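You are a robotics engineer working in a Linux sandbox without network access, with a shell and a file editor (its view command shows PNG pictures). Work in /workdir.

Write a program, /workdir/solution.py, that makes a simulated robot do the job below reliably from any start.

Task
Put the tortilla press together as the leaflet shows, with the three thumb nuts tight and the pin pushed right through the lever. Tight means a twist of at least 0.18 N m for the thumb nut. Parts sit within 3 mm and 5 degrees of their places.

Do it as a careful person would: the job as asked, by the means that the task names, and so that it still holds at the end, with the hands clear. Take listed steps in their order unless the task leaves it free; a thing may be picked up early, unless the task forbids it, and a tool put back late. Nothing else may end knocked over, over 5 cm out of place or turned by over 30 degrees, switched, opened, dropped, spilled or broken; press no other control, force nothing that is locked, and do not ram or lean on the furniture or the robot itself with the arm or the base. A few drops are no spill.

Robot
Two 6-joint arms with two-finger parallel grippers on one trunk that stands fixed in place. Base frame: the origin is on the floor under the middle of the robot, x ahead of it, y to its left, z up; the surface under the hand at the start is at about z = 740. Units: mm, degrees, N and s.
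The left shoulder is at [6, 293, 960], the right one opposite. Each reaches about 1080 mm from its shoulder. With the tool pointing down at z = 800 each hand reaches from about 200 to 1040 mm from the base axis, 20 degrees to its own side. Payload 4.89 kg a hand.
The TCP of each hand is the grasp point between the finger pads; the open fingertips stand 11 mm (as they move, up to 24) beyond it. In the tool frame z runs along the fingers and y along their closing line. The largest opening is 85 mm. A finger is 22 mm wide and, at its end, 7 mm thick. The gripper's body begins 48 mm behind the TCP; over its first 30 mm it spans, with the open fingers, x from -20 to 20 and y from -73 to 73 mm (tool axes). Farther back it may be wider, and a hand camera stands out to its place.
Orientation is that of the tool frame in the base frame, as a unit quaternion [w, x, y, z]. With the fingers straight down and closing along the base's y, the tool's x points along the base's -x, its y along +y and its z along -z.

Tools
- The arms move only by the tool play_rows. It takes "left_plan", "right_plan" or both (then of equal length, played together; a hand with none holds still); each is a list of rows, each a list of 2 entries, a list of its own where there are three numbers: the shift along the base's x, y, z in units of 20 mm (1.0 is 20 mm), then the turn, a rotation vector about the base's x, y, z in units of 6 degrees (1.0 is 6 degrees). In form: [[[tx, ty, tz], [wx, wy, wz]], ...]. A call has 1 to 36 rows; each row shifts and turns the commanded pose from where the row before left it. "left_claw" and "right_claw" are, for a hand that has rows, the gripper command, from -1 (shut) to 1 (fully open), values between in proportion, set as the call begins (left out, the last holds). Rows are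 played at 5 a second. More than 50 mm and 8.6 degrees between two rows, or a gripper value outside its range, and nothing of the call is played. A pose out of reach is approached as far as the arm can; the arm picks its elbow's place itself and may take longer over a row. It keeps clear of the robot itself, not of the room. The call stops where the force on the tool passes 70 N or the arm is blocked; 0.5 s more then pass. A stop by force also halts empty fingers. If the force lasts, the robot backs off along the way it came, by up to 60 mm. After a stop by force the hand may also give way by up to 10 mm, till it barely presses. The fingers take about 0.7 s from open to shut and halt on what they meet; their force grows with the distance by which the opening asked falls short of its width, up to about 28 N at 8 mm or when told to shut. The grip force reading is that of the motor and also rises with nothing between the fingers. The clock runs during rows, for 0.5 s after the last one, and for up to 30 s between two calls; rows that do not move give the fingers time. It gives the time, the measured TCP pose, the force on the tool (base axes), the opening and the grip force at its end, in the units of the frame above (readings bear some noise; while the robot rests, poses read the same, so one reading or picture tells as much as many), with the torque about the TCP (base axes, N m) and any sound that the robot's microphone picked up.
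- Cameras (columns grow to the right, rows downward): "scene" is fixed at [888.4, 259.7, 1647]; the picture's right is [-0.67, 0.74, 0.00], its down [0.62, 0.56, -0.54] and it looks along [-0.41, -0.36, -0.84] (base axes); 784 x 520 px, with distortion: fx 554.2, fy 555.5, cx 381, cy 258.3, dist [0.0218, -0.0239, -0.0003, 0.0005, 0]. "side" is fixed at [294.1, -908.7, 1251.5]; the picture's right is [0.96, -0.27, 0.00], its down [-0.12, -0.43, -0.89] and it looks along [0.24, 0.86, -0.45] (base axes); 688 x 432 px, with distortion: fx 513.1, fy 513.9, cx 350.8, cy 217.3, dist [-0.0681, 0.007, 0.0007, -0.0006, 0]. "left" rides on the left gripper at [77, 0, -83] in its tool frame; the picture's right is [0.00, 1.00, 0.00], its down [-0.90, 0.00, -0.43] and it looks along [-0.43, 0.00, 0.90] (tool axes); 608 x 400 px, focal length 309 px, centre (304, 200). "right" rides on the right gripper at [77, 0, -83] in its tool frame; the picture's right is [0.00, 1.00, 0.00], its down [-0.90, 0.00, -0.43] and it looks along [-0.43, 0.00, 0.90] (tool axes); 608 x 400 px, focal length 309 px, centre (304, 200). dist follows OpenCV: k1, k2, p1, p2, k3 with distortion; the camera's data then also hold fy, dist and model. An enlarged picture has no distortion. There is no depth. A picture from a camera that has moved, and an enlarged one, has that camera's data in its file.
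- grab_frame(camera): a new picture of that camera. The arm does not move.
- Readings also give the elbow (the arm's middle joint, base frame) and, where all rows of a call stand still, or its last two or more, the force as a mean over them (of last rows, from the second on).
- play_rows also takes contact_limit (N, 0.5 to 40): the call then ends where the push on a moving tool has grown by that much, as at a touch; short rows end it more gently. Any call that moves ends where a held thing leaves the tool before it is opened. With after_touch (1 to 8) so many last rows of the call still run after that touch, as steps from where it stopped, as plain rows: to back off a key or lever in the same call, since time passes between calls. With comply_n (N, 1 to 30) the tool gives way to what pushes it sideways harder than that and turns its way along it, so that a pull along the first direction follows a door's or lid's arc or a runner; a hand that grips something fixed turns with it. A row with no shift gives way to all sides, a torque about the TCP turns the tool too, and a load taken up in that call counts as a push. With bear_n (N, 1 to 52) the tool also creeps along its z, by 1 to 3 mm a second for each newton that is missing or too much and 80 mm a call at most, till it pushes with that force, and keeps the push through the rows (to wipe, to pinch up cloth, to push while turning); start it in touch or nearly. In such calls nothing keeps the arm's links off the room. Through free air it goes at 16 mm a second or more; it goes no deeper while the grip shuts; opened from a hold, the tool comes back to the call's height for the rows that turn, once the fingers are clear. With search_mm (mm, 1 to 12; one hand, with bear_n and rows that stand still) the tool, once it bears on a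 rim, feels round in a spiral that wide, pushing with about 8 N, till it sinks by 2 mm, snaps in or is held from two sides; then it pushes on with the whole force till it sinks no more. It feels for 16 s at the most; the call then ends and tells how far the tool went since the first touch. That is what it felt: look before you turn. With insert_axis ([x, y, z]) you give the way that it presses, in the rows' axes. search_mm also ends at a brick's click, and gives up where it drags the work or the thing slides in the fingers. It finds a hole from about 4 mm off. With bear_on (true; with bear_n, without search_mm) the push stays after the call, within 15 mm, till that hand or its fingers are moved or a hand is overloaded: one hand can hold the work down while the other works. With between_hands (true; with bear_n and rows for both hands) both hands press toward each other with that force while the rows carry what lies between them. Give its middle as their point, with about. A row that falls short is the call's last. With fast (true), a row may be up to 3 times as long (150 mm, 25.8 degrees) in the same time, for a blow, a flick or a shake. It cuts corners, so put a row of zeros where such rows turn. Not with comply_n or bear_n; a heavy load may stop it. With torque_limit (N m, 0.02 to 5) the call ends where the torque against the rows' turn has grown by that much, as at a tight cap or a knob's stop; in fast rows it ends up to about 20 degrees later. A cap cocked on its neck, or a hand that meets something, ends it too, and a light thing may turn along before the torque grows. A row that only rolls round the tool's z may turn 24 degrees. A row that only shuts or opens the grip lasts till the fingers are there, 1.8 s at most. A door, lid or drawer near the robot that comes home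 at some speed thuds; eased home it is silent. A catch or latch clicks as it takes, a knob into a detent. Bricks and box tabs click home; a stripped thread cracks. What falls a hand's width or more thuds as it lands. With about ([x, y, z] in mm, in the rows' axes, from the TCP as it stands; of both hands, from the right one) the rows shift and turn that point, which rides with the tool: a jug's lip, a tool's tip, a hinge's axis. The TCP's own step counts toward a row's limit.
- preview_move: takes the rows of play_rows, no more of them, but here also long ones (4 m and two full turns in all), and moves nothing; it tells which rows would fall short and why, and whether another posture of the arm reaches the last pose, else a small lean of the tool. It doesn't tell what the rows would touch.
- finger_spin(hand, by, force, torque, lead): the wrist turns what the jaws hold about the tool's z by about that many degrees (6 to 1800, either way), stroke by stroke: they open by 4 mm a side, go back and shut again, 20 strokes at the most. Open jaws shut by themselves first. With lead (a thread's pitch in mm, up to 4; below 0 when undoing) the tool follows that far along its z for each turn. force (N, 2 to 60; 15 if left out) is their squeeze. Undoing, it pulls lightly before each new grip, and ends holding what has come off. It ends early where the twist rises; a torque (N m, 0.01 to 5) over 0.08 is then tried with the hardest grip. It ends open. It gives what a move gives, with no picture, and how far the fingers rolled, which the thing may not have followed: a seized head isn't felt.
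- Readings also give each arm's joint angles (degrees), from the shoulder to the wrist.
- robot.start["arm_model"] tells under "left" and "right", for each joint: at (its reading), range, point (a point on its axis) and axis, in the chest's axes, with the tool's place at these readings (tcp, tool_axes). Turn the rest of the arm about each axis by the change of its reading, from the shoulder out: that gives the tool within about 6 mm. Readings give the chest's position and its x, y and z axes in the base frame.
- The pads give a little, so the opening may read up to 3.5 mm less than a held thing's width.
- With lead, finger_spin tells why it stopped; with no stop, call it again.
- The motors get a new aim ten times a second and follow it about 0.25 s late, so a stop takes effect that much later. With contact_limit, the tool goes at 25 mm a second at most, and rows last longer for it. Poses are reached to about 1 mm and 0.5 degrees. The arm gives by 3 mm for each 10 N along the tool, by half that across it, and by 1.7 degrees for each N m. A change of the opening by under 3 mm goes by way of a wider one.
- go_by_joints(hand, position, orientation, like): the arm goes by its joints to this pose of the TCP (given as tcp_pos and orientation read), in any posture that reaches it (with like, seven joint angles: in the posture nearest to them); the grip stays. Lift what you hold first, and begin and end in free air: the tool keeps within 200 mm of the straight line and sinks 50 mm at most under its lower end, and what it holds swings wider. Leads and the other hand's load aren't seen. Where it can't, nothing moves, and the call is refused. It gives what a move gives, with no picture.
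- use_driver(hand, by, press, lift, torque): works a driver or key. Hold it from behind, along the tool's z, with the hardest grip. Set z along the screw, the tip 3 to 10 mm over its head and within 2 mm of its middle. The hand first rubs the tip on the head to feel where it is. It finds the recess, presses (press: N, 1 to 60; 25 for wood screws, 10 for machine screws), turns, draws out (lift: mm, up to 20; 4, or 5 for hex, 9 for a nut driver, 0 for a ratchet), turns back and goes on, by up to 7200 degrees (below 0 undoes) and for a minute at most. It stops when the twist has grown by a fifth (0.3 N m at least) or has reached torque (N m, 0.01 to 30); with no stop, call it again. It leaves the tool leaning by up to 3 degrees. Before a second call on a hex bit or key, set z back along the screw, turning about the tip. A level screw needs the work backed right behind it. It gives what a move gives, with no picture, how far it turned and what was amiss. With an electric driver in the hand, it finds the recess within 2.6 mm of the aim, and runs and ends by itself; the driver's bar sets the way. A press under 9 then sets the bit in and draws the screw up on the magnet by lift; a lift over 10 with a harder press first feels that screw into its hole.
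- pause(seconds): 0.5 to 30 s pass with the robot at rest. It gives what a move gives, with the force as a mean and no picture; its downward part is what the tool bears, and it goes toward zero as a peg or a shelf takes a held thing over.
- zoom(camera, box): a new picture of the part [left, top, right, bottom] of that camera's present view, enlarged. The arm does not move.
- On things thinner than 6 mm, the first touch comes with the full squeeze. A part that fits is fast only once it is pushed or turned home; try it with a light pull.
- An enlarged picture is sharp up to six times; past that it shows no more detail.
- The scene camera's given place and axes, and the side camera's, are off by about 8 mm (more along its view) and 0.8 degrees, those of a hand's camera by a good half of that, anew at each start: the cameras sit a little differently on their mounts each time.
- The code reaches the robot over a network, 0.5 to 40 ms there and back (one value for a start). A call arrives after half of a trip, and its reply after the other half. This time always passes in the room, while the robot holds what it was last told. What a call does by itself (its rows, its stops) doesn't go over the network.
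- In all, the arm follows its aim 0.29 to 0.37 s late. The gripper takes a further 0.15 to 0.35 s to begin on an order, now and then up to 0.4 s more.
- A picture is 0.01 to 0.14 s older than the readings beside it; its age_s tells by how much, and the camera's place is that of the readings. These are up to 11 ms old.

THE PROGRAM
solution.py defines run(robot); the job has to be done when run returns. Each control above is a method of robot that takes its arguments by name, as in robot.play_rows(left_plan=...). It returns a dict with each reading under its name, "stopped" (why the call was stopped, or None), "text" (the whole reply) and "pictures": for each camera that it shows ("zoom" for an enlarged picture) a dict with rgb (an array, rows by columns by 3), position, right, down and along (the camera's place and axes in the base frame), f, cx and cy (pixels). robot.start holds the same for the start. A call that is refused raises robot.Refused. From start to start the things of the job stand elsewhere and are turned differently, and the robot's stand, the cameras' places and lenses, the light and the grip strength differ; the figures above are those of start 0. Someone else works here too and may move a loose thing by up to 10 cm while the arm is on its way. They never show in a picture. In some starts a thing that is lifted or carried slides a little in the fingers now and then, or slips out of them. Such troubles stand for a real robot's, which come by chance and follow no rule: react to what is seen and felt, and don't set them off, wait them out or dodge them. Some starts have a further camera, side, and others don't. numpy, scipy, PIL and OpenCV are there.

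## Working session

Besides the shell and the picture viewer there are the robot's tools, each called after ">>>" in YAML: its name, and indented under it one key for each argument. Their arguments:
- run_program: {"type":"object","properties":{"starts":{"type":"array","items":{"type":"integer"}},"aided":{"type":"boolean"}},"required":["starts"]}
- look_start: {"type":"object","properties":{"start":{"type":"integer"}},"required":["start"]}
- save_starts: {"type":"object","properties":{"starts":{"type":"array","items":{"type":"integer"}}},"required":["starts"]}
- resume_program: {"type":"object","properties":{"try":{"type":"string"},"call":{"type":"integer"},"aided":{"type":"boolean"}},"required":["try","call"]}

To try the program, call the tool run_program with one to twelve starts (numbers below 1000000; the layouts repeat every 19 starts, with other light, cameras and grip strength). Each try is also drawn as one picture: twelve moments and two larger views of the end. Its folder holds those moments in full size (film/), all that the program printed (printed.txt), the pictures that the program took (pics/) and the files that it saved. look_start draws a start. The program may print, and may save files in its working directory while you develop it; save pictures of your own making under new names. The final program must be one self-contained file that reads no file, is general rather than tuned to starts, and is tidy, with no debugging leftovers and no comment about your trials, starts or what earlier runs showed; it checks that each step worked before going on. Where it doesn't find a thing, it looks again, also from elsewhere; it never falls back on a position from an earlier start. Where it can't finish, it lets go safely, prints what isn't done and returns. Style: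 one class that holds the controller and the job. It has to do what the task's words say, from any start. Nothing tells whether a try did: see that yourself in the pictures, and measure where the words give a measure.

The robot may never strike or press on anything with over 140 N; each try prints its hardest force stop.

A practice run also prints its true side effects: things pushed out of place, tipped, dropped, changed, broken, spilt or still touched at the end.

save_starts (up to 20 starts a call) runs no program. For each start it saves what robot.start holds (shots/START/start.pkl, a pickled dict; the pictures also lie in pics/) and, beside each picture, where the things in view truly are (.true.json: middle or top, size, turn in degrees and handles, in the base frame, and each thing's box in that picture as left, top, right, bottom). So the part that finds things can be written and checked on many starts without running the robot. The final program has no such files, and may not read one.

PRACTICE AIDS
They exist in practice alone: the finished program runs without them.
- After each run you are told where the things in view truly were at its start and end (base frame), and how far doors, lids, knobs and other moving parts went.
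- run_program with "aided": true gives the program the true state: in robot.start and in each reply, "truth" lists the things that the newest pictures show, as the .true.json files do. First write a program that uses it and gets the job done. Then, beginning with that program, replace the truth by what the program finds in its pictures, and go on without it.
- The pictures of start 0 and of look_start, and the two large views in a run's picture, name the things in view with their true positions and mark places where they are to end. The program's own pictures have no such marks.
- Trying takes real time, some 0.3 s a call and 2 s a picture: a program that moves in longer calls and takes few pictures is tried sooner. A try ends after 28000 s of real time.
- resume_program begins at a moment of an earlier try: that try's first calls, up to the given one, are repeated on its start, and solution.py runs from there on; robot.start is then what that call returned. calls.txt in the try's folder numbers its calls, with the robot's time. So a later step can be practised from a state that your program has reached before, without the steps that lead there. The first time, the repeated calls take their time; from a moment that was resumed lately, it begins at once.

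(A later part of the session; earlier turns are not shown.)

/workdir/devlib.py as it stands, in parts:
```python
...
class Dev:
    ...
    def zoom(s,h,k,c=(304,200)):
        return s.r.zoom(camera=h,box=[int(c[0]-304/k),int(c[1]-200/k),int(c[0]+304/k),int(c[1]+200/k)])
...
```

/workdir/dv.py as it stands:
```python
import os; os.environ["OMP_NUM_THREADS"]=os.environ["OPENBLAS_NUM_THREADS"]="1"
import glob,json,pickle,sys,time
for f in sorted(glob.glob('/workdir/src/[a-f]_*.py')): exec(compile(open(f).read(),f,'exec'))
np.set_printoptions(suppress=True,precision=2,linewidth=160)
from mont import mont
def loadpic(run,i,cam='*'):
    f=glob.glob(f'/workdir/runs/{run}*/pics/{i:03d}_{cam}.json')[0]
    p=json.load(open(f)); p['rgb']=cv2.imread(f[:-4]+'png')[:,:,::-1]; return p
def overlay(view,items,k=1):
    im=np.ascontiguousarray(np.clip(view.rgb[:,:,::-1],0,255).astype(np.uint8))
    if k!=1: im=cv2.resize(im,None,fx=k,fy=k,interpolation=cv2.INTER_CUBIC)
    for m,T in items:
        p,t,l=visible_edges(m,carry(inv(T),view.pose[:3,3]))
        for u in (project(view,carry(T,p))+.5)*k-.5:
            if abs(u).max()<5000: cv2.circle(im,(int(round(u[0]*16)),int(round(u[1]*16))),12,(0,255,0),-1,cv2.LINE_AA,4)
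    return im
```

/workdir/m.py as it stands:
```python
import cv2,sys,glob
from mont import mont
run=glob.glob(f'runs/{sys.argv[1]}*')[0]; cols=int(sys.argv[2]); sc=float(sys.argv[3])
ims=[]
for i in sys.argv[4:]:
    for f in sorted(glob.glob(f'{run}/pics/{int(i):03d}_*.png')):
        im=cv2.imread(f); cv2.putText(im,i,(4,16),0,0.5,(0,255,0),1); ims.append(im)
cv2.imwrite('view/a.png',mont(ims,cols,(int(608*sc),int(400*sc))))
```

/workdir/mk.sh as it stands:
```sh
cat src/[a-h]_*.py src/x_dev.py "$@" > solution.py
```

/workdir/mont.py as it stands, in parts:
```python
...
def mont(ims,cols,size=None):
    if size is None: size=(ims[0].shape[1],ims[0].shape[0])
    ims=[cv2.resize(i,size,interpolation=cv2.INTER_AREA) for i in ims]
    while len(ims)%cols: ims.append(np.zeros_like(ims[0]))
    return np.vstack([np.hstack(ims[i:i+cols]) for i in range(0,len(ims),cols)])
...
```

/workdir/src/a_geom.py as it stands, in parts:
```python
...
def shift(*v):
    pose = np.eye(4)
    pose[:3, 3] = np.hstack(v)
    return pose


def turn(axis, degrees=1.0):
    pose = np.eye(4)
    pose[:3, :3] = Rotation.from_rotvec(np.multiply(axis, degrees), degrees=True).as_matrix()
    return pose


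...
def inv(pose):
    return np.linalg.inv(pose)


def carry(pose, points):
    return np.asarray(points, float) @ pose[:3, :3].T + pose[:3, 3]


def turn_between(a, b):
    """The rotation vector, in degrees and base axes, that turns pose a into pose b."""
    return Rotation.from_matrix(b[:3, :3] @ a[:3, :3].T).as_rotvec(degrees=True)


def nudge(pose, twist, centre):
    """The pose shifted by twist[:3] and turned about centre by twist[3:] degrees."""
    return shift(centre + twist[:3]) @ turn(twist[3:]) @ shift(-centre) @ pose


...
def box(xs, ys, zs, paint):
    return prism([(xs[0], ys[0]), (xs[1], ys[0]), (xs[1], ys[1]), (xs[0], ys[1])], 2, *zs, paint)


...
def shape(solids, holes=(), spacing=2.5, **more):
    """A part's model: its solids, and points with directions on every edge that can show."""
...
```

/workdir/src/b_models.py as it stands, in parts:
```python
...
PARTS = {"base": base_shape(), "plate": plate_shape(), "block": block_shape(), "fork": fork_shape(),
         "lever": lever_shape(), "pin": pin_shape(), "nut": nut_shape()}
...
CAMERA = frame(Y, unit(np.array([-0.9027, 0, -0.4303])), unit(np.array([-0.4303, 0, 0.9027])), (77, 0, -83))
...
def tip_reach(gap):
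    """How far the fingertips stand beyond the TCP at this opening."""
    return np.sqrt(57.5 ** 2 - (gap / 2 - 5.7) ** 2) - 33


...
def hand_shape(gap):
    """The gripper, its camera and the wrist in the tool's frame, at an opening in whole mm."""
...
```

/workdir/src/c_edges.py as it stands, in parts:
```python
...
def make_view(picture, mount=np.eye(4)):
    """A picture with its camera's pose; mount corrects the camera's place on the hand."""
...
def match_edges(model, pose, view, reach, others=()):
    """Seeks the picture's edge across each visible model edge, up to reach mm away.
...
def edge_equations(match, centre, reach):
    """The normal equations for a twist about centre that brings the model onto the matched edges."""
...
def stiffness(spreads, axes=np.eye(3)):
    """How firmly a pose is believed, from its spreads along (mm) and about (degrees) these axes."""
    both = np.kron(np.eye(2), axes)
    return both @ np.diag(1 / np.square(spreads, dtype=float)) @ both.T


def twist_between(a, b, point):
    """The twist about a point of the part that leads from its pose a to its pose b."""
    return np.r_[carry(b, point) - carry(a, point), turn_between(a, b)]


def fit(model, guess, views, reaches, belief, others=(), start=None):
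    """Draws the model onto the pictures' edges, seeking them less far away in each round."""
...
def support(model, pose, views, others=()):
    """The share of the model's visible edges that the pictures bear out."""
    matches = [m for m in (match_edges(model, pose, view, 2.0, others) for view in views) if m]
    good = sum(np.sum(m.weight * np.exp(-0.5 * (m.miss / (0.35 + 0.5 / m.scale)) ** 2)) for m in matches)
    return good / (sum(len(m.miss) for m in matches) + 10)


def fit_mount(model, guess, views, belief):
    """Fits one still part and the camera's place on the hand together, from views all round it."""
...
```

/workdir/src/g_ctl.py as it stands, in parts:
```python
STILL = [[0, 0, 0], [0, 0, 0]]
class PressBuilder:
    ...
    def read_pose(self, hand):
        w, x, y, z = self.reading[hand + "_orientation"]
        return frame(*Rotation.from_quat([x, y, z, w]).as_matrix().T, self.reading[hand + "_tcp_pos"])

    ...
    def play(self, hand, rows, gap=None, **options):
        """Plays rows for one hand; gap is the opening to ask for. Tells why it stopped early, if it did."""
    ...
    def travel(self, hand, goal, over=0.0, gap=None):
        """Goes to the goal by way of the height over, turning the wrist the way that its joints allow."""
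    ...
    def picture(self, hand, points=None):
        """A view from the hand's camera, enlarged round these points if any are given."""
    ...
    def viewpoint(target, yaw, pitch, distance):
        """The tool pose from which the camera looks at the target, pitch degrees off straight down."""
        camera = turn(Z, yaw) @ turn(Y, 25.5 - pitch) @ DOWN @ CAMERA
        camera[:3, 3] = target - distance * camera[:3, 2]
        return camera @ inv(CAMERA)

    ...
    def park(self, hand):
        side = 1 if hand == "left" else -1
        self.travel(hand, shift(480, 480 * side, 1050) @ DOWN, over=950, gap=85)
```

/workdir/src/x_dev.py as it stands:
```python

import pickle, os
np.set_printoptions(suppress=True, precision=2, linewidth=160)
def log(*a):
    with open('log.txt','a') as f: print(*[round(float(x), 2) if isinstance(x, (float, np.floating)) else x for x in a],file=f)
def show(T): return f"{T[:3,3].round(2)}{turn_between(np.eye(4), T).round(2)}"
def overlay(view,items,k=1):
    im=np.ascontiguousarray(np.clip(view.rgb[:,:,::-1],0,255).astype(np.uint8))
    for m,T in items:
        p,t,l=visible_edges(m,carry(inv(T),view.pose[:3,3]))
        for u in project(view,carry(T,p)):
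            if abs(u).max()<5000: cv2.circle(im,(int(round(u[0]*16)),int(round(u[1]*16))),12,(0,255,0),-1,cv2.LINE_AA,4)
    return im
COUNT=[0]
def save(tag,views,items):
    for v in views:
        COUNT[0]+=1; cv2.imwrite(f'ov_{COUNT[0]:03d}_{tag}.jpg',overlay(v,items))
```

```bash
cd /workdir; ls runs/007_start1 runs/007_start1/pics | head -100; cat runs/007_start1/log.txt; cat runs/007_start1/calls.txt | head -100; ls shots/1 shots/1/pics; cat shots/1/pics/000_scene.true.json | head -c 3000
```

```text
runs/007_start1:
calls.txt
film
film.png
log.txt
ov_001_plate.jpg
ov_002_plate.jpg
ov_003_heldplate.jpg
ov_004_heldplate.jpg
ov_005_hoverplate.jpg
ov_006_block.jpg
ov_007_block.jpg
ov_008_heldblock.jpg
ov_009_heldblock.jpg
ov_010_hoverblock.jpg
ov_011_nut.jpg
ov_012_nut.jpg
ov_013_heldnut.jpg
ov_014_heldnut.jpg
ov_015_hovernut.jpg
pics
printed.txt
solution.py
state.pkl

runs/007_start1/pics:
000_left.json
000_left.png
000_right.json
000_right.png
000_scene.json
000_scene.png
000_side.json
000_side.png
003_zoom.json
003_zoom.png
006_zoom.json
006_zoom.png
008_zoom.json
008_zoom.png
011_zoom.json
011_zoom.png
013_zoom.json
013_zoom.png
016_right.json
016_right.png
020_zoom.json
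020_zoom.png
022_zoom.json
022_zoom.png
025_zoom.json
025_zoom.png
027_zoom.json
027_zoom.png
030_zoom.json
030_zoom.png
032_left.json
032_left.png
035_zoom.json
035_zoom.png
037_zoom.json
037_zoom.png
047_left.json
047_left.png
049_left.json
049_left.png
056_left.json
056_left.png
063_zoom.json
063_zoom.png
065_zoom.json
065_zoom.png
074_zoom.json
074_zoom.png
076_zoom.json
076_zoom.png
078_left.json
078_left.png
086_zoom.json
086_zoom.png
088_zoom.json
088_zoom.png
100_zoom.json
100_zoom.png
102_zoom.json
102_zoom.png
104_right.json
104_right.png
107_right.json
107_right.png
calibrated right [498.47 -22.92 739.79][-0.   -0.01 -1.04] [-3.06 -1.81 -1.99][-0.26  0.53 -0.34] 0.78
calibrated left [498.19 -23.34 741.34][-0.   -0.   -1.25] [-2.62  1.37 -3.61][ 0.69 -0.12  0.43] 0.62
look plate [411.15 207.88 749.76][ 0.23  0.19 -1.98] 0.73
  settle [-0.9   0.28  0.   -0.04 -0.19 -0.01]
  settle [-0.4  -0.62  0.    0.2  -0.11 -0.01]
  settle [ 0.2   0.28  0.    0.2  -0.11 -0.01]
 at grasp [ 0.3  -0.12  0.46  0.2  -0.11 -0.01] (array([-0.4, -0.1, -0.5]), [-0.02, 0.0, 0.01], 44.4, 0.0, 53.7)
 shut (array([ 0.4, -0.4,  0. ]), [-0.27, -0.42, 0.08], 29.9, 37.9, 55.4)
 lifted (array([-0.4,  0. , -3.1]), [0.0, 0.02, -0.03], 29.9, 37.5, 56.4)
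 lifted (array([ 0.1, -0.6, -4.3]), [0.02, -0.03, 0.03], 29.9, 37.3, 57.5)
 inhand plate [ 0.02  0.85 -0.04  0.2   0.42  0.07] 0.61 centre [-0.02  7.19 20.93]
 inhand plate [ 0.26  0.12 -0.2  -0.33 -0.61  0.09] 0.7 centre [ 0.24  7.31 20.73]
  settle [-0.85 -0.27  0.    0.37 -0.16 -0.13]
  settle [ 0.94 -0.53  0.   -0.45 -0.15 -0.13]
  settle [-0.18  0.63  0.    0.37 -0.   -0.13]
  settle [ 0.14 -0.13  0.   -0.45 -0.15 -0.13]
  settle [-0.08  0.43  0.    0.37 -0.   -0.13]
 down stopped in row 16 (l [ 0.31  0.34  0.54  0.03 -0.12 -0.04] (array([-1. ,  0.9, -1. ]), [-0.09, 0.22, -0.08], 29.9, 37.7, 68.3)
look block [590.99 202.83 757.68][ 0.68  0.85 -1.85] 0.87
  settle [-0.1   0.49  0.    0.29 -0.46  0.29]
  settle [0.1  0.29 0.   0.22 0.27 0.38]
 at grasp [ 0.4  -0.21  0.13  0.14  0.19  0.38] (array([-0.2, -0.4,  0.7]), [-0.01, -0.01, 0.02], 69.8, 0.2, 80.8)
 shut (array([-0.2, -0.5, -0.5]), [0.0, 0.0, 0.03], 55.1, 37.4, 83.1)
 lifted (array([-0.2, -0.4,  0.2]), [-0.02, -0.01, -0.03], 55.1, 37.8, 84.2)
 lifted (array([ 0.,  0., -1.]), [0.02, 0.03, 0.02], 55.1, 37.1, 85.4)
 inhand block [-0.97  1.    0.96 -0.25 -0.74  0.28] 0.88 centre [-1.12  1.36 17.04]
 inhand block [ 0.05 -0.05 -0.1  -0.23  0.17 -0.01] 0.89 centre [-1.08  1.31 16.94]
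  settle [-0.32 -0.29  0.    0.17  0.02 -0.01]
 down stopped in row 22 (l [ 0.82  1.67  1.85 -0.09  0.1  -0.17] (array([ 0.3, -0.7,  1.7]), [0.07, 0.06, 0.01], 55.1, 37.1, 93.9)
look nut [ 475.96 -206.07  755.3 ][ 0.07  2.19 24.12] 0.84
  settle [-0.87 -0.23  0.    0.12 -0.16  0.17]
  settle [-0.47  0.77  0.    0.12 -0.16  0.17]
  settle [-0.47  0.77  0.    0.12 -0.16  0.17]
  settle [ 0.13 -0.83  0.    0.12 -0.16  0.17]
  settle [-0.47  0.57  0.    0.12 -0.16  0.17]
 at grasp [ 0.73  0.77  0.68  0.12 -0.16  0.17] (array([-0.4,  0.3,  0. ]), [-0.01, 0.0, 0.01], 40.7, 0.1, 112.2)
 shut (array([0.2, 0.7, 0.7]), [0.0, -0.01, -0.01], 27.7, 38.5, 113.6)
 lifted (array([0.3, 0.3, 0. ]), [0.02, 0.05, 0.0], 27.7, 38.5, 114.7)
 lifted (array([-0.5,  0.5,  0.8]), [0.0, 0.03, 0.01], 0.2, 7.7, 115.7)
 inhand nut [ 0.58 -0.26  0.03 -0.01 -0.05 -0.62] 0.04 centre [-0.12  0.63 19.31]
 inhand nut [ 0.03 -0.79  0.02 -0.06 -0.02 -0.05] 0.08 centre [-0.09 -0.17 19.33]
  settle [ 0.44 -0.11  0.   -0.21  0.23  0.25]
 down None [-0.79 -0.39 -3.14  0.26 -0.09 -0.21] (array([ 0.8,  0.1, -0.5]), [0.02, -0.04, 0.02], 0.2, 23.1, 121.1)
1 2.3 s play_rows
2 4.3 s play_rows
3 4.4 s zoom
4 7.6 s play_rows
5 7.7 s zoom
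6 11.6 s play_rows
7 11.7 s zoom
8 14.7 s play_rows
9 14.8 s zoom
10 17.8 s play_rows
11 17.9 s zoom
12 20.5 s play_rows
13 20.6 s grab_frame
14 24.3 s play_rows
15 26.6 s play_rows
16 26.6 s zoom
17 28.9 s play_rows
18 28.9 s zoom
19 32.2 s play_rows
20 32.2 s zoom
21 35.2 s play_rows
22 35.3 s zoom
23 38.4 s play_rows
24 38.4 s zoom
25 41.0 s play_rows
26 41.1 s grab_frame
27 45.6 s play_rows
28 45.6 s zoom
29 48.1 s play_rows
30 48.1 s zoom
31 50.5 s play_rows
32 51.4 s play_rows
33 52.3 s play_rows
34 53.7 s play_rows
35 55.4 s play_rows
36 56.4 s play_rows
37 57.5 s play_rows
38 57.5 s grab_frame
39 59.9 s play_rows
40 59.9 s grab_frame
41 60.8 s play_rows
42 61.7 s play_rows
43 62.6 s play_rows
44 63.4 s play_rows
45 64.3 s play_rows
46 64.3 s grab_frame
47 68.3 s play_rows
48 69.7 s play_rows
49 71.0 s play_rows
50 73.6 s play_rows
51 73.7 s zoom
52 76.1 s play_rows
53 76.2 s zoom
54 78.5 s play_rows
55 79.4 s play_rows
56 80.8 s play_rows
57 83.1 s play_rows
58 84.2 s play_rows
59 85.4 s play_rows
60 85.5 s zoom
61 87.9 s play_rows
62 88.0 s zoom
63 88.8 s play_rows
64 88.9 s grab_frame
65 93.9 s play_rows
66 95.4 s play_rows
67 96.7 s play_rows
68 100.1 s play_rows
69 102.6 s play_rows
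70 102.6 s zoom
71 105.1 s play_rows
72 105.1 s zoom
73 107.3 s play_rows
74 108.1 s play_rows
75 109.0 s play_rows
76 109.8 s play_rows
77 110.7 s play_rows
78 112.2 s play_rows
79 113.6 s play_rows
80 114.7 s play_rows
81 115.7 s play_rows
82 115.8 s zoom
83 116.6 s play_rows
84 116.7 s zoom
85 119.4 s play_rows
86 119.5 s grab_frame
87 121.1 s play_rows
88 121.2 s grab_frame
shots/1:
pics
start.pkl

shots/1/pics:
000_left.json
000_left.png
000_left.true.json
000_right.json
000_right.png
000_right.true.json
000_scene.json
000_scene.png
000_scene.true.json
000_side.json
000_side.png
000_side.true.json
{"time_s": 0.0, "things": [{"name": "tortilla press base", "centre": [499.0, -22.0, 773.0], "size": [170.0, 265.0, 67.0], "yaw": -91.0, "tilt": 0, "foot_top_z": [740.0, 807.0], "box": [204, 196, 422, 335]}, {"name": "pressing plate", "centre": [429.0, 208.0, 774.0], "size": [152.0, 187.0, 53.0], "yaw": -92.0, "tilt": 0, "foot_top_z": [748.0, 801.0], "box": [129, 156, 277, 246]}, {"name": "hinge block", "centre": [591.0, 203.0, 754.0], "size": [96.0, 55.0, 12.0], "yaw": -92.0, "tilt": 0, "foot_top_z": [748.0, 760.0], "box": [265, 149, 320, 190]}, {"name": "lever fork", "centre": [620.0, -270.0, 788.0], "size": [152.0, 34.0, 80.0], "yaw": -96.0, "tilt": 0, "foot_top_z": [748.0, 828.0], "box": [448, 266, 540, 371]}, {"name": "press lever", "centre": [496.0, -371.0, 759.0], "size": [22.0, 246.0, 22.0], "yaw": -96.0, "tilt": 0, "foot_top_z": [748.0, 770.0], "box": [369, 371, 558, 478]}, {"name": "lever pin", "centre": [546.0, -250.0, 766.0], "size": [19.0, 19.0, 78.0], "yaw": 174.0, "tilt": 90, "foot_top_z": [754.0, 777.0], "box": [420, 312, 461, 357]}, {"name": "thumb nut", "centre": [476.0, -205.0, 756.0], "size": [28.0, 28.0, 17.0], "yaw": 84.0, "tilt": 0, "foot_top_z": [748.0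, 765.0], "box": [360, 327, 383, 349]}, {"name": "thumb nut", "centre": [517.0, -321.0, 756.0], "size": [28.0, 28.0, 17.0], "yaw": -80.0, "tilt": 0, "foot_top_z": [748.0, 765.0], "box": [444, 370, 468, 393]}, {"name": "thumb nut", "centre": [420.0, -250.0, 756.0], "size": [28.0, 28.0, 17.0], "yaw": 27.0, "tilt": 0, "foot_top_z": [748.0, 765.0], "box": [342, 368, 366, 392]}, {"name": "plain parts board", "centre": [476.0, 206.0, 744.0], "size": [210.0, 320.0, 8.0], "yaw": -92.0, "tilt": 0, "foot_top_z": [740.0, 748.0], "box": [114, 139, 347, 265]}, {"name": "notched parts board", "centre": [503.0, -283.0, 753.0], "size": [230.0, 320.0, 27.0], "yaw": -96.0, "tilt": 0, "foot_top_z": [740.0, 767.0], "box": [269, 279, 590, 509]}, {"name": "press leaflet", "centre": [823.0, -67.0, 873.0], "size": [420.0, 193.0, 265.0], "yaw": -99.0, "tilt": 0, "foot_top_z": [740.0, 1005.0], "box": [390, 71, 658, 303]}]}
```

View /workdir/start0/pics/000_scene.png

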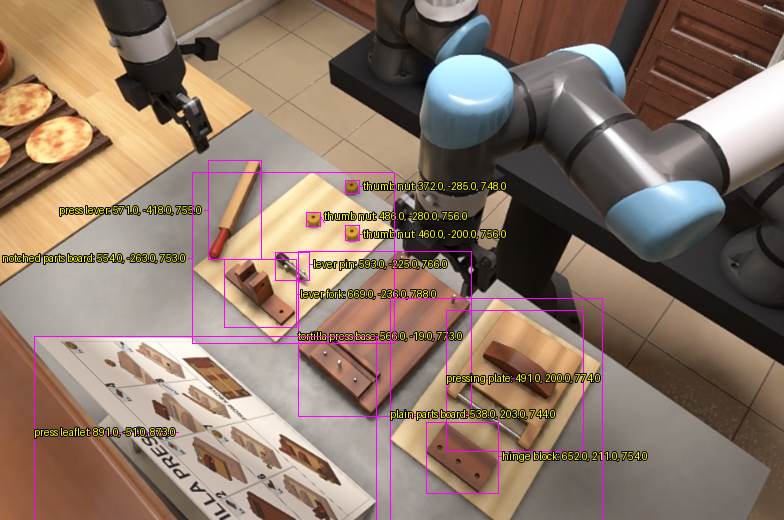

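```bash
cd /workdir; cat > t3.py <<'E'
from dv import *
R=[3,6,8,11,13,16]; L=[20,22,25,27,30,32]
ims=[]
for hand,idx in (('r',R),('l',L)):
    vs=[make_view(loadpic('007',i)) for i in idx]
    for v in vs:
        v.tool=v.told@inv(CAMERA); v.blockers=[(hand_shape(85).in_view,v.tool)]
    g=shift(499,-22,740)@turn(Z,-1)
    T,M=fit_mount(PARTS['base'],g,vs,stiffness([20,20,5,.01,.01,5]))
    print(hand,T[:3,3],turn_between(np.eye(4),T),M[:3,3],turn_between(np.eye(4),M),[round(support(PARTS['base'],T,[v]),2) for v in vs])
    if hand=='l': ims+=[overlay(v,[(PARTS['base'],T)]) for v in vs]
cv2.imwrite('view/a.png',mont(ims,2,(760,500)))
E
python t3.py; cat mont.py
```

```text
r [498.47 -22.92 739.79] [-0.   -0.01 -1.04] [-3.06 -1.81 -1.99] [-0.26  0.53 -0.34] [np.float64(0.62), np.float64(0.63), np.float64(0.81), np.float64(0.8), np.float64(0.85), np.float64(0.85)]
l [497.5  -22.53 740.39] [ 0.   -0.   -1.12] [-5.41 -0.82 -3.35] [0.52 0.24 0.34] [np.float64(0.69), np.float64(0.65), np.float64(0.86), np.float64(0.82), np.float64(0.8), np.float64(0.86)]
import pickle,cv2,numpy as np,sys
def mont(ims,cols,size=None):
    if size is None: size=(ims[0].shape[1],ims[0].shape[0])
    ims=[cv2.resize(i,size,interpolation=cv2.INTER_AREA) for i in ims]
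    while len(ims)%cols: ims.append(np.zeros_like(ims[0]))
    return np.vstack([np.hstack(ims[i:i+cols]) for i in range(0,len(ims),cols)])
if __name__=='__main__':
    for k,rg in enumerate([range(0,6),range(6,12),range(12,19)]):
        ims=[]
        for s in rg:
            d=pickle.load(open(f'shots/{s}/start.pkl','rb'))
            im=d['pictures']['scene']['rgb'][:,:,::-1].copy()
            cv2.putText(im,str(s),(10,30),0,1,(0,255,0),2)
            ims.append(im)
        cv2.imwrite(f'view/scene{k}.png',mont(ims,2 if k<2 else 3,(784,520) if k<2 else (660,438)))
```

View /workdir/view/a.png

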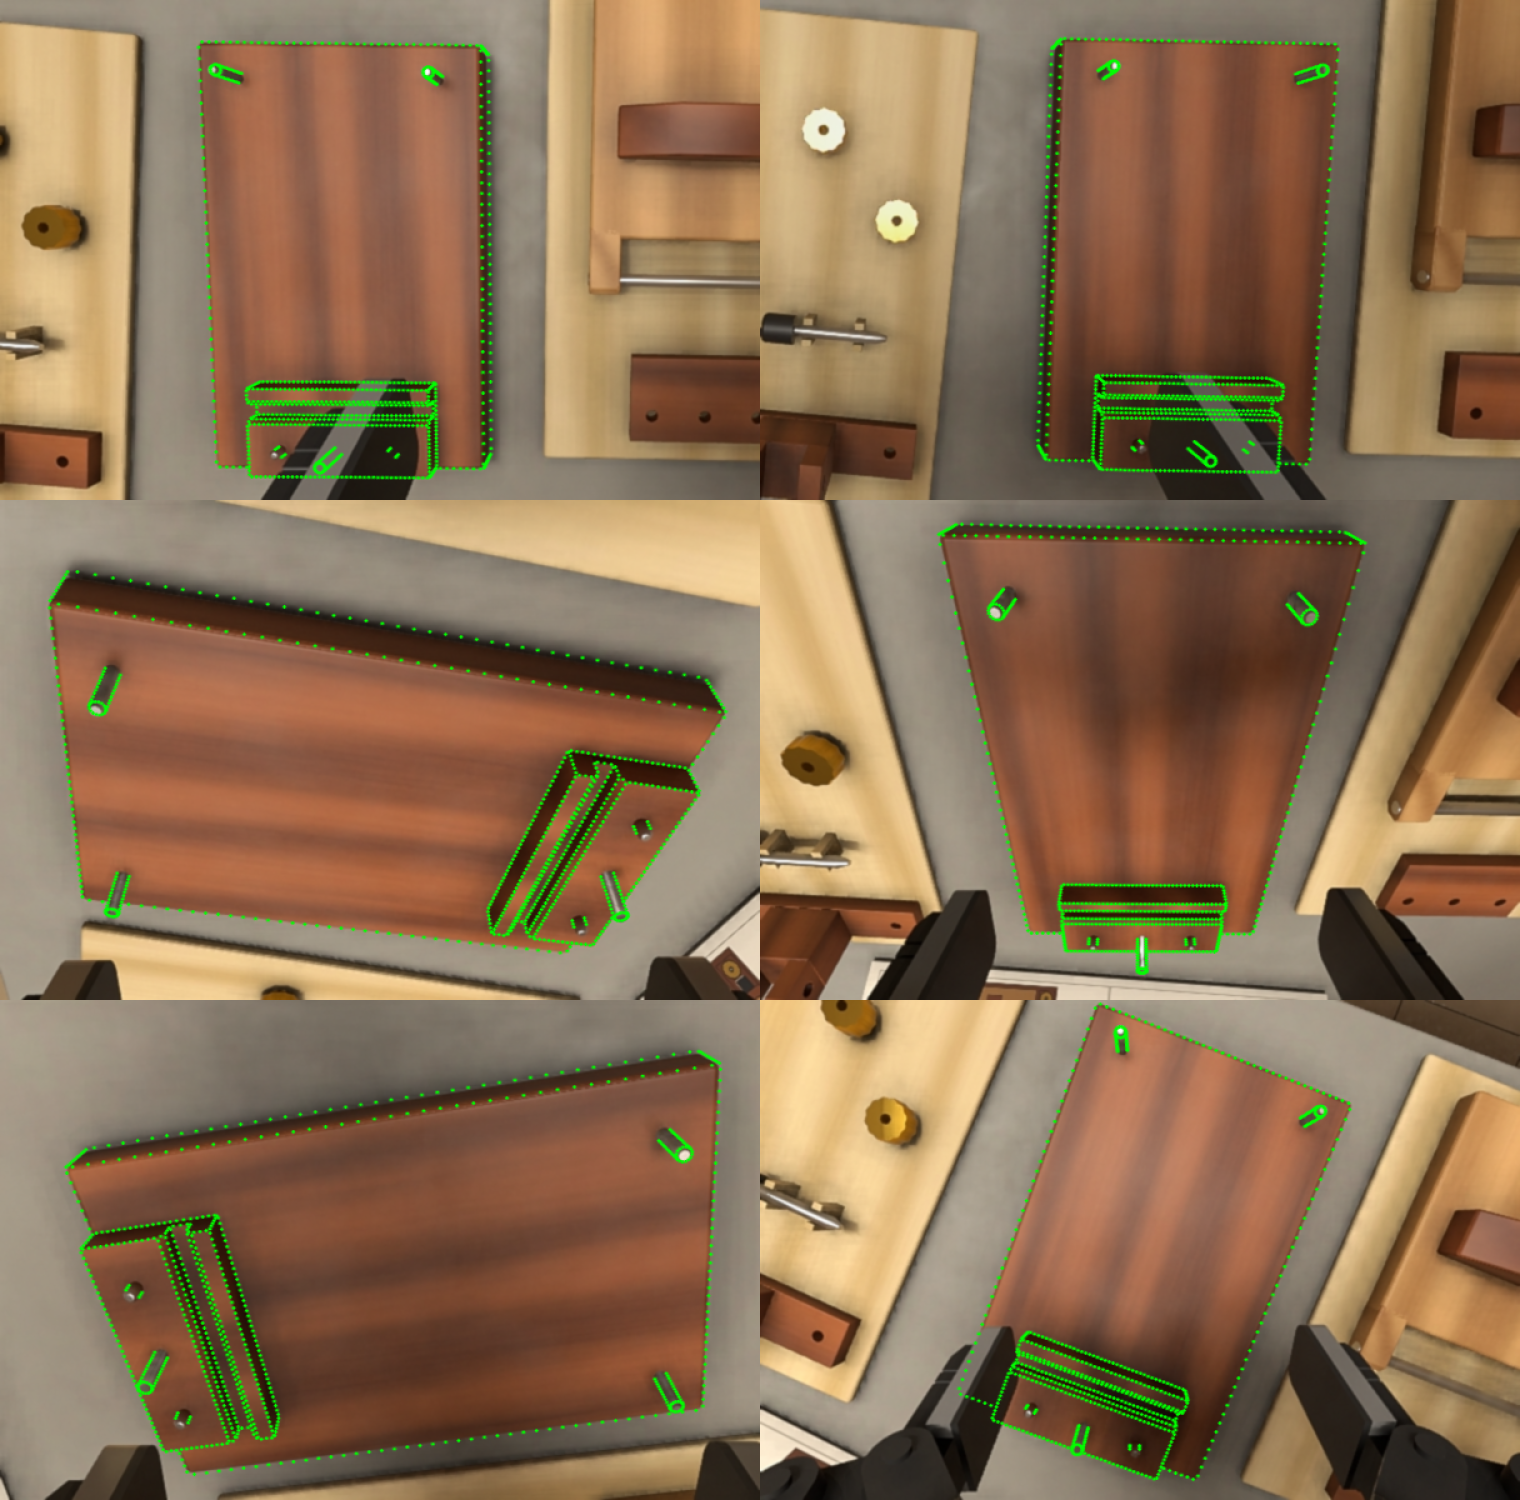

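```bash
cd /workdir; cat > t3.py <<'E'
from dv import *
R=[3,6,8,11,13,16]; L=[20,22,25,27,30,32]
def fit_mount2(model, guess, views, belief, reaches, damp, verbose=False,mount=np.eye(4)):
    pose = guess
    for reach in reaches:
        centre = carry(pose, model.middle)
        left, right = np.zeros((12, 12)), np.zeros(12)
        left[:6, :6], left[6:, 6:] = belief, stiffness([4*damp]*3+[0.6*damp]*3)
        right[:6] = belief @ twist_between(pose, guess, model.middle)
        for view in views:
            view.pose = view.told @ mount
            match = match_edges(model, pose, view, reach)
            if match:
                axes = view.pose[:3, :3]
                camera = np.kron(np.eye(2), axes)
                camera[:3, 3:] = np.radians(np.cross(axes.T, centre - view.pose[:3, 3]).T)
                both = np.hstack([np.eye(6), -camera])
                terms = edge_equations(match, centre, reach)
                left, right = left + both.T @ terms[0] @ both, right + both.T @ terms[1]
        step = np.linalg.solve(left, right)
        pose, mount = nudge(pose, step[:6], centre), mount @ shift(step[6:9]) @ turn(step[9:])
        if verbose: print(reach,pose[:3,3],mount[:3,3],turn_between(np.eye(4),mount))
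    for view in views:
        view.pose = view.told @ mount
    return pose, mount, np.sqrt(np.diag(np.linalg.inv(left)))
for hand,idx in (('r',R),('l',L)):
    vs=[make_view(loadpic('007',i)) for i in idx]
    for v in vs:
        v.tool=v.told@inv(CAMERA); v.blockers=[(hand_shape(85).in_view,v.tool)]
    for g in (shift(499,-22,740)@turn(Z,-1),shift(498.47,-22.92,739.79)@turn(Z,-1.04),shift(495,-25,740)@turn(Z,0)):
        t=time.time()
        T,M,sd=fit_mount2(PARTS['base'],g,vs,stiffness([20,20,5,.01,.01,5]),[12,12,10,10,8,8,6,6,5,5,4,4,3,3,3,2,2,2,2,2,1.5,1.5,1.5,1,1,1,1,1],1,verbose=hand=='l' and g[0,3]==498.47)
        print(hand,T[:3,3],turn_between(np.eye(4),T),M[:3,3],turn_between(np.eye(4),M),np.round([support(PARTS['base'],T,[v]) for v in vs],2),round(time.time()-t,1))
    print(sd)
E
python t3.py
```

```text
r [498.47 -22.92 739.78] [-0.   -0.01 -1.04] [-3.09 -1.85 -1.98] [-0.27  0.54 -0.34] [0.62 0.63 0.81 0.8  0.85 0.85] 0.9
r [498.47 -22.92 739.78] [-0.   -0.01 -1.04] [-3.09 -1.85 -1.98] [-0.27  0.54 -0.34] [0.62 0.63 0.81 0.8  0.85 0.85] 0.9
r [498.47 -22.92 739.78] [-0.   -0.01 -1.04] [-3.09 -1.85 -1.98] [-0.27  0.54 -0.34] [0.62 0.63 0.81 0.8  0.85 0.85] 0.9
[0.02 0.03 0.07 0.01 0.01 0.02 0.09 0.12 0.07 0.02 0.02 0.01]
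l [497.49 -22.33 740.46] [ 0.   -0.   -1.11] [-5.36 -0.75 -3.37] [0.53 0.24 0.34] [0.65 0.69 0.86 0.84 0.81 0.87] 0.9
12 [498.15 -22.69 740.64] [-0.29  1.49 -1.39] [ 0.37 -0.03  0.02]
12 [497.9  -22.74 741.4 ] [-0.81  2.91 -2.33] [ 0.72 -0.06  0.11]
10 [497.88 -22.93 741.46] [-1.3   3.89 -2.73] [ 0.99 -0.11  0.26]
10 [497.85 -23.17 741.2 ] [-2.43  3.59 -3.1 ] [ 1.05 -0.1   0.35]
8 [497.68 -22.98 740.83] [-3.82  1.43 -3.47] [0.8  0.02 0.35]
8 [497.48 -22.59 740.67] [-5.06 -0.15 -3.51] [0.61 0.2  0.34]
6 [497.45 -22.41 740.65] [-5.52 -0.4  -3.55] [0.58 0.27 0.34]
6 [497.44 -22.35 740.68] [-5.55 -0.43 -3.59] [0.58 0.27 0.34]
5 [497.44 -22.33 740.67] [-5.51 -0.41 -3.6 ] [0.58 0.26 0.34]
5 [497.44 -22.32 740.67] [-5.48 -0.4  -3.6 ] [0.59 0.26 0.34]
4 [497.45 -22.32 740.64] [-5.47 -0.37 -3.58] [0.59 0.25 0.34]
4 [497.45 -22.32 740.63] [-5.46 -0.35 -3.58] [0.6  0.25 0.34]
3 [497.46 -22.32 740.61] [-5.44 -0.35 -3.56] [0.6  0.25 0.34]
3 [497.46 -22.33 740.61] [-5.44 -0.34 -3.55] [0.6  0.25 0.34]
3 [497.47 -22.33 740.6 ] [-5.44 -0.33 -3.55] [0.6  0.25 0.34]
2 [497.47 -22.33 740.57] [-5.42 -0.41 -3.52] [0.59 0.25 0.33]
2 [497.48 -22.34 740.56] [-5.42 -0.44 -3.51] [0.58 0.25 0.33]
2 [497.48 -22.34 740.55] [-5.41 -0.46 -3.5 ] [0.58 0.25 0.33]
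2 [497.48 -22.34 740.54] [-5.41 -0.47 -3.49] [0.58 0.25 0.33]
2 [497.48 -22.34 740.54] [-5.41 -0.47 -3.49] [0.57 0.25 0.33]
1.5 [497.48 -22.34 740.53] [-5.39 -0.52 -3.48] [0.57 0.24 0.33]
1.5 [497.48 -22.34 740.52] [-5.38 -0.55 -3.47] [0.56 0.24 0.33]
1.5 [497.48 -22.34 740.52] [-5.37 -0.57 -3.46] [0.56 0.24 0.33]
1 [497.49 -22.34 740.5 ] [-5.37 -0.66 -3.42] [0.54 0.24 0.34]
1 [497.49 -22.33 740.48] [-5.36 -0.71 -3.4 ] [0.54 0.24 0.34]
1 [497.49 -22.33 740.47] [-5.36 -0.73 -3.39] [0.53 0.24 0.34]
1 [497.49 -22.33 740.46] [-5.36 -0.75 -3.38] [0.53 0.24 0.34]
1 [497.49 -22.33 740.46] [-5.36 -0.75 -3.37] [0.53 0.24 0.34]
l [497.49 -22.33 740.46] [ 0.   -0.   -1.11] [-5.36 -0.75 -3.37] [0.53 0.24 0.34] [0.65 0.69 0.86 0.84 0.81 0.87] 0.9
l [496.39 -21.97 740.62] [ 0.   -0.   -0.33] [-6.02 -5.13 -3.21] [-0.26  0.55 -0.45] [0.33 0.57 0.27 0.62 0.8  0.81] 0.9
[0.04 0.03 0.1  0.01 0.01 0.02 0.12 0.16 0.09 0.02 0.02 0.02]
```

```bash
cd /workdir; for i in 003 006 008 011 013 016 020 022 025 027 030 032; do python3 -c "
import json,glob;p=json.load(open(glob.glob('runs/007_start1/pics/${i}_*.json')[0]));print({k:p[k] for k in p if k in ('age_s','f','cx','cy','position')})"; done; cat runs/007_start1/pics/003_zoom.json; python3 -c "
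import pickle
d=pickle.load(open('shots/1/start.pkl','rb'));print(d.keys());print(d['text'][:1500] if 'text' in d else '');print({k:v for k,v in d['pictures']['left'].items() if k!='rgb'})"
```

```text
{'position': [466.9, -192.3, 1148.4], 'f': 495.3, 'cx': 120.3, 'cy': 204.0, 'age_s': 0.03}
{'position': [466.6, 146.4, 1146.8], 'f': 494.0, 'cx': 486.4, 'cy': 201.6, 'age_s': 0.041}
{'position': [458.3, -250.7, 1004.8], 'f': 582.5, 'cx': 319.1, 'cy': 252.8, 'age_s': 0.039}
{'position': [331.3, -22.3, 969.2], 'f': 370.2, 'cx': 301.0, 'cy': 239.8, 'age_s': 0.027}
{'position': [470.3, 139.8, 1055.3], 'f': 571.7, 'cx': 283.6, 'cy': 238.9, 'age_s': 0.015}
{'position': [480.3, -14.2, 1009.8], 'f': 308.7, 'cx': 304.0, 'cy': 200.0, 'age_s': 0.015}
{'position': [464.7, 147.5, 1149.9], 'f': 499.2, 'cx': 491.6, 'cy': 204.0, 'age_s': 0.046}
{'position': [466.0, -194.0, 1149.1], 'f': 496.0, 'cx': 119.6, 'cy': 202.4, 'age_s': 0.037}
{'position': [458.3, 206.9, 1003.1], 'f': 582.5, 'cx': 285.1, 'cy': 252.8, 'age_s': 0.047}
{'position': [332.2, -21.4, 970.0], 'f': 368.8, 'cx': 304.6, 'cy': 238.9, 'age_s': 0.025}
{'position': [470.5, -185.3, 1055.6], 'f': 593.7, 'cx': 323.2, 'cy': 238.5, 'age_s': 0.037}
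{'position': [478.8, -29.6, 1009.8], 'f': 308.7, 'cx': 304.0, 'cy': 200.0, 'age_s': 0.027}
{"position": [466.9, -192.3, 1148.4], "right": [-0.0044, 1.0, -0.0049], "down": [0.9961, 0.0048, 0.0886], "along": [0.0886, -0.0045, -0.9961], "f": 495.3, "cx": 120.3, "cy": 204.0, "age_s": 0.03}dict_keys(['stopped', 'text', 'clock', 'left_tcp_pos', 'left_orientation', 'left_contact_force', 'left_torque', 'left_finger_gap', 'left_gripper_force', 'left_joint angles', 'left_elbow', 'right_tcp_pos', 'right_orientation', 'right_contact_force', 'right_torque', 'right_finger_gap', 'right_gripper_force', 'right_joint angles', 'right_elbow', 'chest position', 'chest axes', 'pictures', 'arm_model'])
clock: 0.0
left_tcp_pos: [546.1, 126.6, 1068.2]
left_orientation: [0.0, -0.001, 1.0, 0.0]
left_contact_force: [1.0, 0.3, 0.1]
left_torque: [0.0, 0.01, -0.02]
left_finger_gap: 84.9
left_gripper_force: 0.1
left_joint angles: [17.5, 8.9, 0.0, 91.3, 100.2, 90.0, 17.5]
left_elbow: [121.1, 392.4, 1380.4]
right_tcp_pos: [603.1, -480.2, 1028.5]
right_orientation: [0.0, 0.0, 1.0, 0.0]
right_contact_force: [0.1, -0.5, -0.2]
right_torque: [0.01, -0.01, -0.01]
right_finger_gap: 85.1
right_gripper_force: 0.1
right_joint angles: [-20.6, 7.2, 0.0, 99.3, 106.5, 90.0, -20.6]
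right_elbow: [114.8, -429.1, 1385.2]
chest position: [0.0, 0.1, 960.0]
chest axes: [[1.0, 0.0004, 0.0], [-0.0004, 1.0, 0.0], [0.0, 0.0, 1.0]]
{'position': array([ 468.9,  127.1, 1152.2]), 'right': array([-0.0011,  1.    , -0.001 ]), 'down': array([0.9033, 0.0015, 0.429 ]), 'along': array([ 4.290e-01, -4.000e-04, -9.033e-01]), 'f': 308.7, 'cx': 304.0, 'cy': 200.0, 'age_s': 0.048}
```

```bash
cd /workdir; cat > exp5.py <<'E'
def run(robot):
    s=PressBuilder(robot)
    s.base=shift(499,-22,740)@turn(Z,-1)
    s.park('right'); hand='left'; middle=carry(s.base,(0,0,30)); side=-1
    for yaw, pitch, distance, aside in ((0, 5, 380, -170), (0, 5, 380, 170), (80, 45, 330, 0), (0, 40, 260, 0),(-80, 30, 330, 0), (-20, 5, 240, 0)):
        s.travel(hand, s.viewpoint(middle + aside * side * Y, side * yaw, pitch, distance), gap=85)
        a=s.read_pose(hand)
        v1=s.picture(hand, carry(s.base, PARTS["base"].corners))
        s.play(hand,[STILL]*2)
        b=s.read_pose(hand)
        v2=s.picture(hand, carry(s.base, PARTS["base"].corners))
        g=[cv2.cvtColor(v.rgb,cv2.COLOR_RGB2GRAY) for v in (v1,v2)]
        log(twist_between(a,b,np.zeros(3)),twist_between(v1.told,v2.told,np.zeros(3)),v1.f,v2.f,v1.centre-v2.centre,cv2.phaseCorrelate(g[0],g[1],cv2.createHanningWindow((608,400),cv2.CV_32F)))
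    for gap in (85,55,28,0):
        s.play(hand,[STILL]*4,gap=gap); robot.grab_frame(camera=hand); robot.zoom(camera=hand,box=[152,200,456,400]); log(s.gap(hand))
E
sh mk.sh exp3.py exp5.py
```

```text
(no output)
```

>>> run_program:
  starts: [1]
  aided: true

```text
start 1: the program ran to its end; ended at 31 s after 37 calls; force stops 0; side effects: none; picture: runs/008_start1/film.png
truly, at the start (base frame, mm): tortilla press base middle [499.0, -22.0, 773.0], turned -91.0 degrees; pressing plate middle [429.0, 208.0, 774.0], turned -92.0 degrees; hinge block middle [591.0, 203.0, 754.0], turned -92.0 degrees; lever fork middle [620.0, -270.0, 788.0], turned -96.0 degrees; press lever middle [496.0, -371.0, 759.0], turned -96.0 degrees; lever pin middle [546.0, -250.0, 766.0], turned 174.0 degrees; thumb nut middle [476.0, -205.0, 756.0], turned 84.0 degrees; thumb nut middle [517.0, -321.0, 756.0], turned -80.0 degrees; thumb nut middle [420.0, -250.0, 756.0], turned 27.0 degrees; plain parts board middle [476.0, 206.0, 744.0], turned -92.0 degrees; notched parts board middle [503.0, -283.0, 753.0], turned -96.0 degrees; press leaflet middle [823.0, -67.0, 873.0], turned -99.0 degrees
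truly, at the end (base frame, mm): tortilla press base middle [499.0, -22.0, 773.0], turned -91.0 degrees; pressing plate middle [429.0, 208.0, 774.0], turned -92.0 degrees; hinge block middle [591.0, 203.0, 754.0], turned -92.0 degrees; lever fork middle [620.0, -270.0, 788.0], turned -96.0 degrees; press lever middle [496.0, -371.0, 759.0], turned -96.0 degrees; lever pin middle [546.0, -250.0, 766.0], turned 174.0 degrees; thumb nut middle [476.0, -205.0, 756.0], turned 84.0 degrees; thumb nut middle [517.0, -321.0, 756.0], turned -80.0 degrees; thumb nut middle [420.0, -250.0, 756.0], turned 27.0 degrees; plain parts board middle [476.0, 206.0, 744.0], turned -92.0 degrees; press leaflet middle [823.0, -67.0, 873.0], turned -99.0 degrees; notched parts board middle [503.0, -283.0, 753.0], turned -96.0 degrees
```

```bash
cd /workdir; cat runs/008_start1/log.txt; ls runs/008_start1/pics/*.png | tail -9 | tr '\n' ' '; python m.py 008 2 1 $(ls runs/008_start1/pics/*zoom.png | tail -4 | sed 's/.*\/\([0-9]*\)_.*/\1/')
```

```text
[-0.1   0.1   0.1  -0.11  0.13  0.02] [-0.1   0.    0.2   0.03  0.07 -0.02] 498.0 500.0 [-2.   2.5] ((1.577644146209252, -1.5289203090200658), 0.9584807995605469)
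[ 0.1   0.1   0.1  -0.   -0.11 -0.  ] [ 0.2   0.2   0.   -0.03 -0.01  0.01] 496.0 495.3 [-0.7  0. ] ((1.2125286964927113, -0.138017510885021), 0.9674306690368653)
[ 0.   -0.2  -0.2   0.16  0.04  0.16] [-0.2  -0.3   0.    0.11  0.13  0.13] 582.5 583.0 [-1.9  0.9] ((2.5779138943815383, 0.6871875499935811), 0.8898875786132813)
[-0.1   0.    0.2  -0.08 -0.   -0.24] [ 0.    0.3   0.3  -0.05 -0.   -0.14] 369.5 370.2 [ 0.6 -0.4] ((0.4869473546415293, 0.46424923673930607), 0.9414431254882812)
[ 0.7  -0.4   0.2  -0.18 -0.14 -0.17] [ 0.6  -0.5   0.1  -0.06 -0.05 -0.04] 590.9 588.1 [3.  1.1] ((0.9164323946588411, -0.01295426379260789), 0.7737539454345703)
[-0.1   0.    0.    0.11  0.02 -0.02] [ 0.1  -0.3   0.2   0.11 -0.    0.08] 308.7 308.7 [0. 0.] ((0.4017796027795839, 0.04636078628388418), 0.9749900043945312)
84.9
55.3
28.5
0.0
runs/008_start1/pics/028_left.png runs/008_start1/pics/031_left.png runs/008_start1/pics/032_zoom.png runs/008_start1/pics/034_left.png runs/008_start1/pics/035_zoom.png runs/008_start1/pics/037_left.png runs/008_start1/pics/038_zoom.png runs/008_start1/pics/041_left.png runs/008_start1/pics/042_zoom.png 
```

View /workdir/view/a.png

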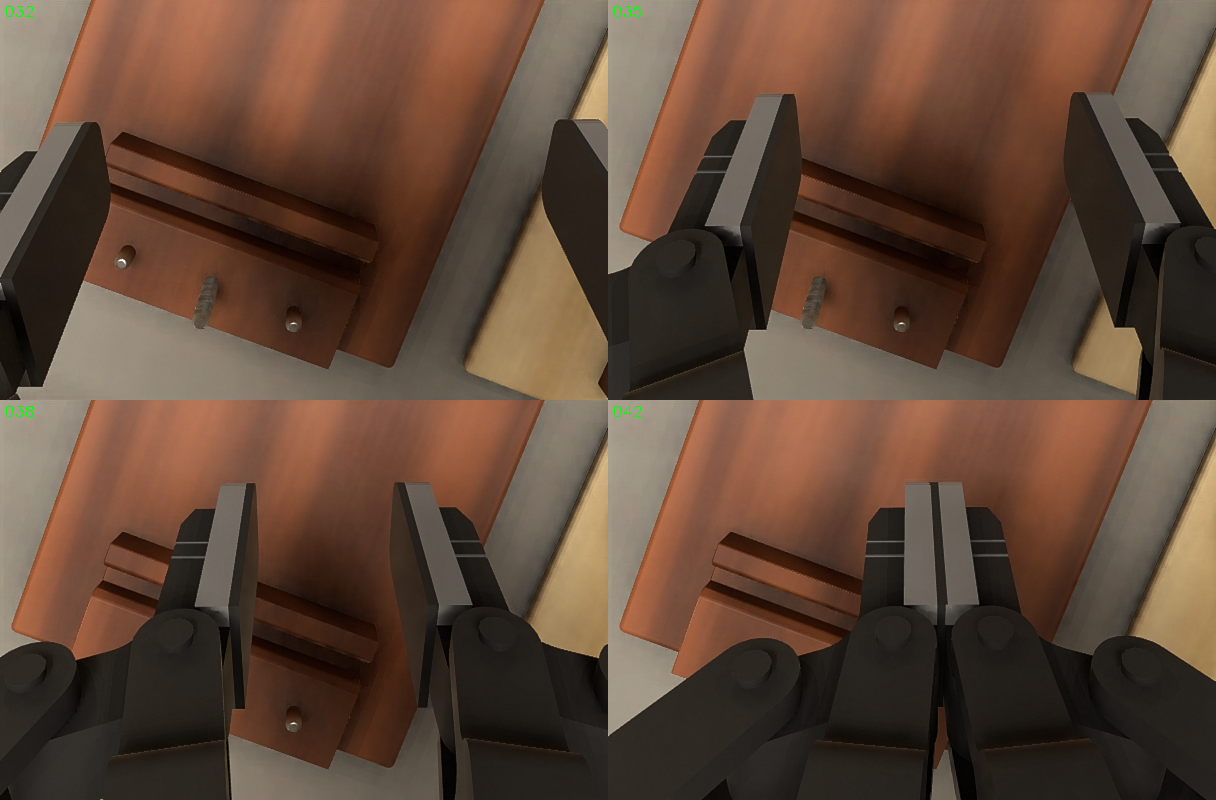

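```bash
cd /workdir; ls runs/008_start1/pics/*.png | sed 's/.*\///' | tr '\n' ' '; cat > t4.py <<'E'
exec(open('t3.py').read().split("for hand,idx")[0])
ids=[int(f.split('/')[-1][:3]) for f in sorted(glob.glob('runs/008_start1/pics/*.png'))][4:]
for idx in (ids[0:12:2],ids[1:12:2]):
    vs=[make_view(loadpic('008',i)) for i in idx]
    for v in vs:
        v.tool=v.told@inv(CAMERA); v.blockers=[(hand_shape(85).in_view,v.tool)]
    g=shift(499,-22,740)@turn(Z,-1)
    T,M,sd=fit_mount2(PARTS['base'],g,vs,stiffness([20,20,5,.01,.01,5]),[12,12,10,10,8,8,6,6,5,5,4,4,3,3,3,2,2,2,2,2,1.5,1.5,1.5,1,1,1,1,1],1)
    print(T[:3,3],turn_between(np.eye(4),T),M[:3,3],turn_between(np.eye(4),M),np.round([support(PARTS['base'],T,[v]) for v in vs],2))
    for v in vs:
        T2=fit(PARTS['base'],T,[v],(1.5,1,1,1),stiffness([2,2,2,.01,.01,.5])); print('   ',twist_between(T,T2,np.zeros(3)))
def pads(gap,a=1.2,b=7.5,L=37.5,x=11,dz=0):
    t=tip_reach(gap)+dz
    return shape([box((-x,x),sorted((s*(gap/2+a),s*(gap/2+b))),(t-L,t),'black') for s in(-1,1)],spacing=1.5)
ims=[]
for i,gap in zip(ids[13::2],(84.9,55.3,28.5,0)):
    v=make_view(loadpic('008',i),M); ims.append(overlay(v,[(pads(gap),v.told@inv(CAMERA))],2)[100:560] )
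cv2.imwrite('view/a.png',mont(ims[1:],1))
E
python t4.py
```

```text
000_left.png 000_right.png 000_scene.png 000_side.png 003_zoom.png 005_zoom.png 008_zoom.png 010_zoom.png 012_zoom.png 015_zoom.png 017_zoom.png 019_zoom.png 022_zoom.png 024_zoom.png 026_left.png 028_left.png 031_left.png 032_zoom.png 034_left.png 035_zoom.png 037_left.png 038_zoom.png 041_left.png 042_zoom.png [497.44 -22.09 740.84] [-0.   -0.01 -1.07] [-4.67 -0.56 -3.65] [0.51 0.14 0.33] [0.68 0.67 0.86 0.84 0.82 0.87]
    [ 0.09 -0.9  -0.59  0.   -0.   -0.05]
    [ 0.04  0.86 -1.06 -0.   -0.    0.1 ]
    [ 0.03  0.02  0.1  -0.   -0.    0.01]
    [-0.12 -0.03 -0.07 -0.   -0.   -0.01]
    [ 0.07  0.19 -0.25  0.   -0.    0.  ]
    [ 0.05 -0.06  0.16 -0.    0.   -0.01]
[497.31 -22.17 740.53] [-0.   -0.01 -1.1 ] [-4.62 -1.3  -3.34] [0.44 0.12 0.34] [0.69 0.65 0.86 0.86 0.82 0.85]
    [ 0.05 -0.9  -0.4   0.   -0.   -0.06]
    [ 0.11  0.97 -1.05 -0.   -0.    0.11]
    [ 0.01 -0.01  0.02 -0.   -0.    0.01]
    [-0.05  0.11  0.03  0.   -0.    0.01]
    [ 0.11  0.13 -0.42  0.   -0.    0.02]
    [ 0.06 -0.11  0.36 -0.   -0.    0.01]
```

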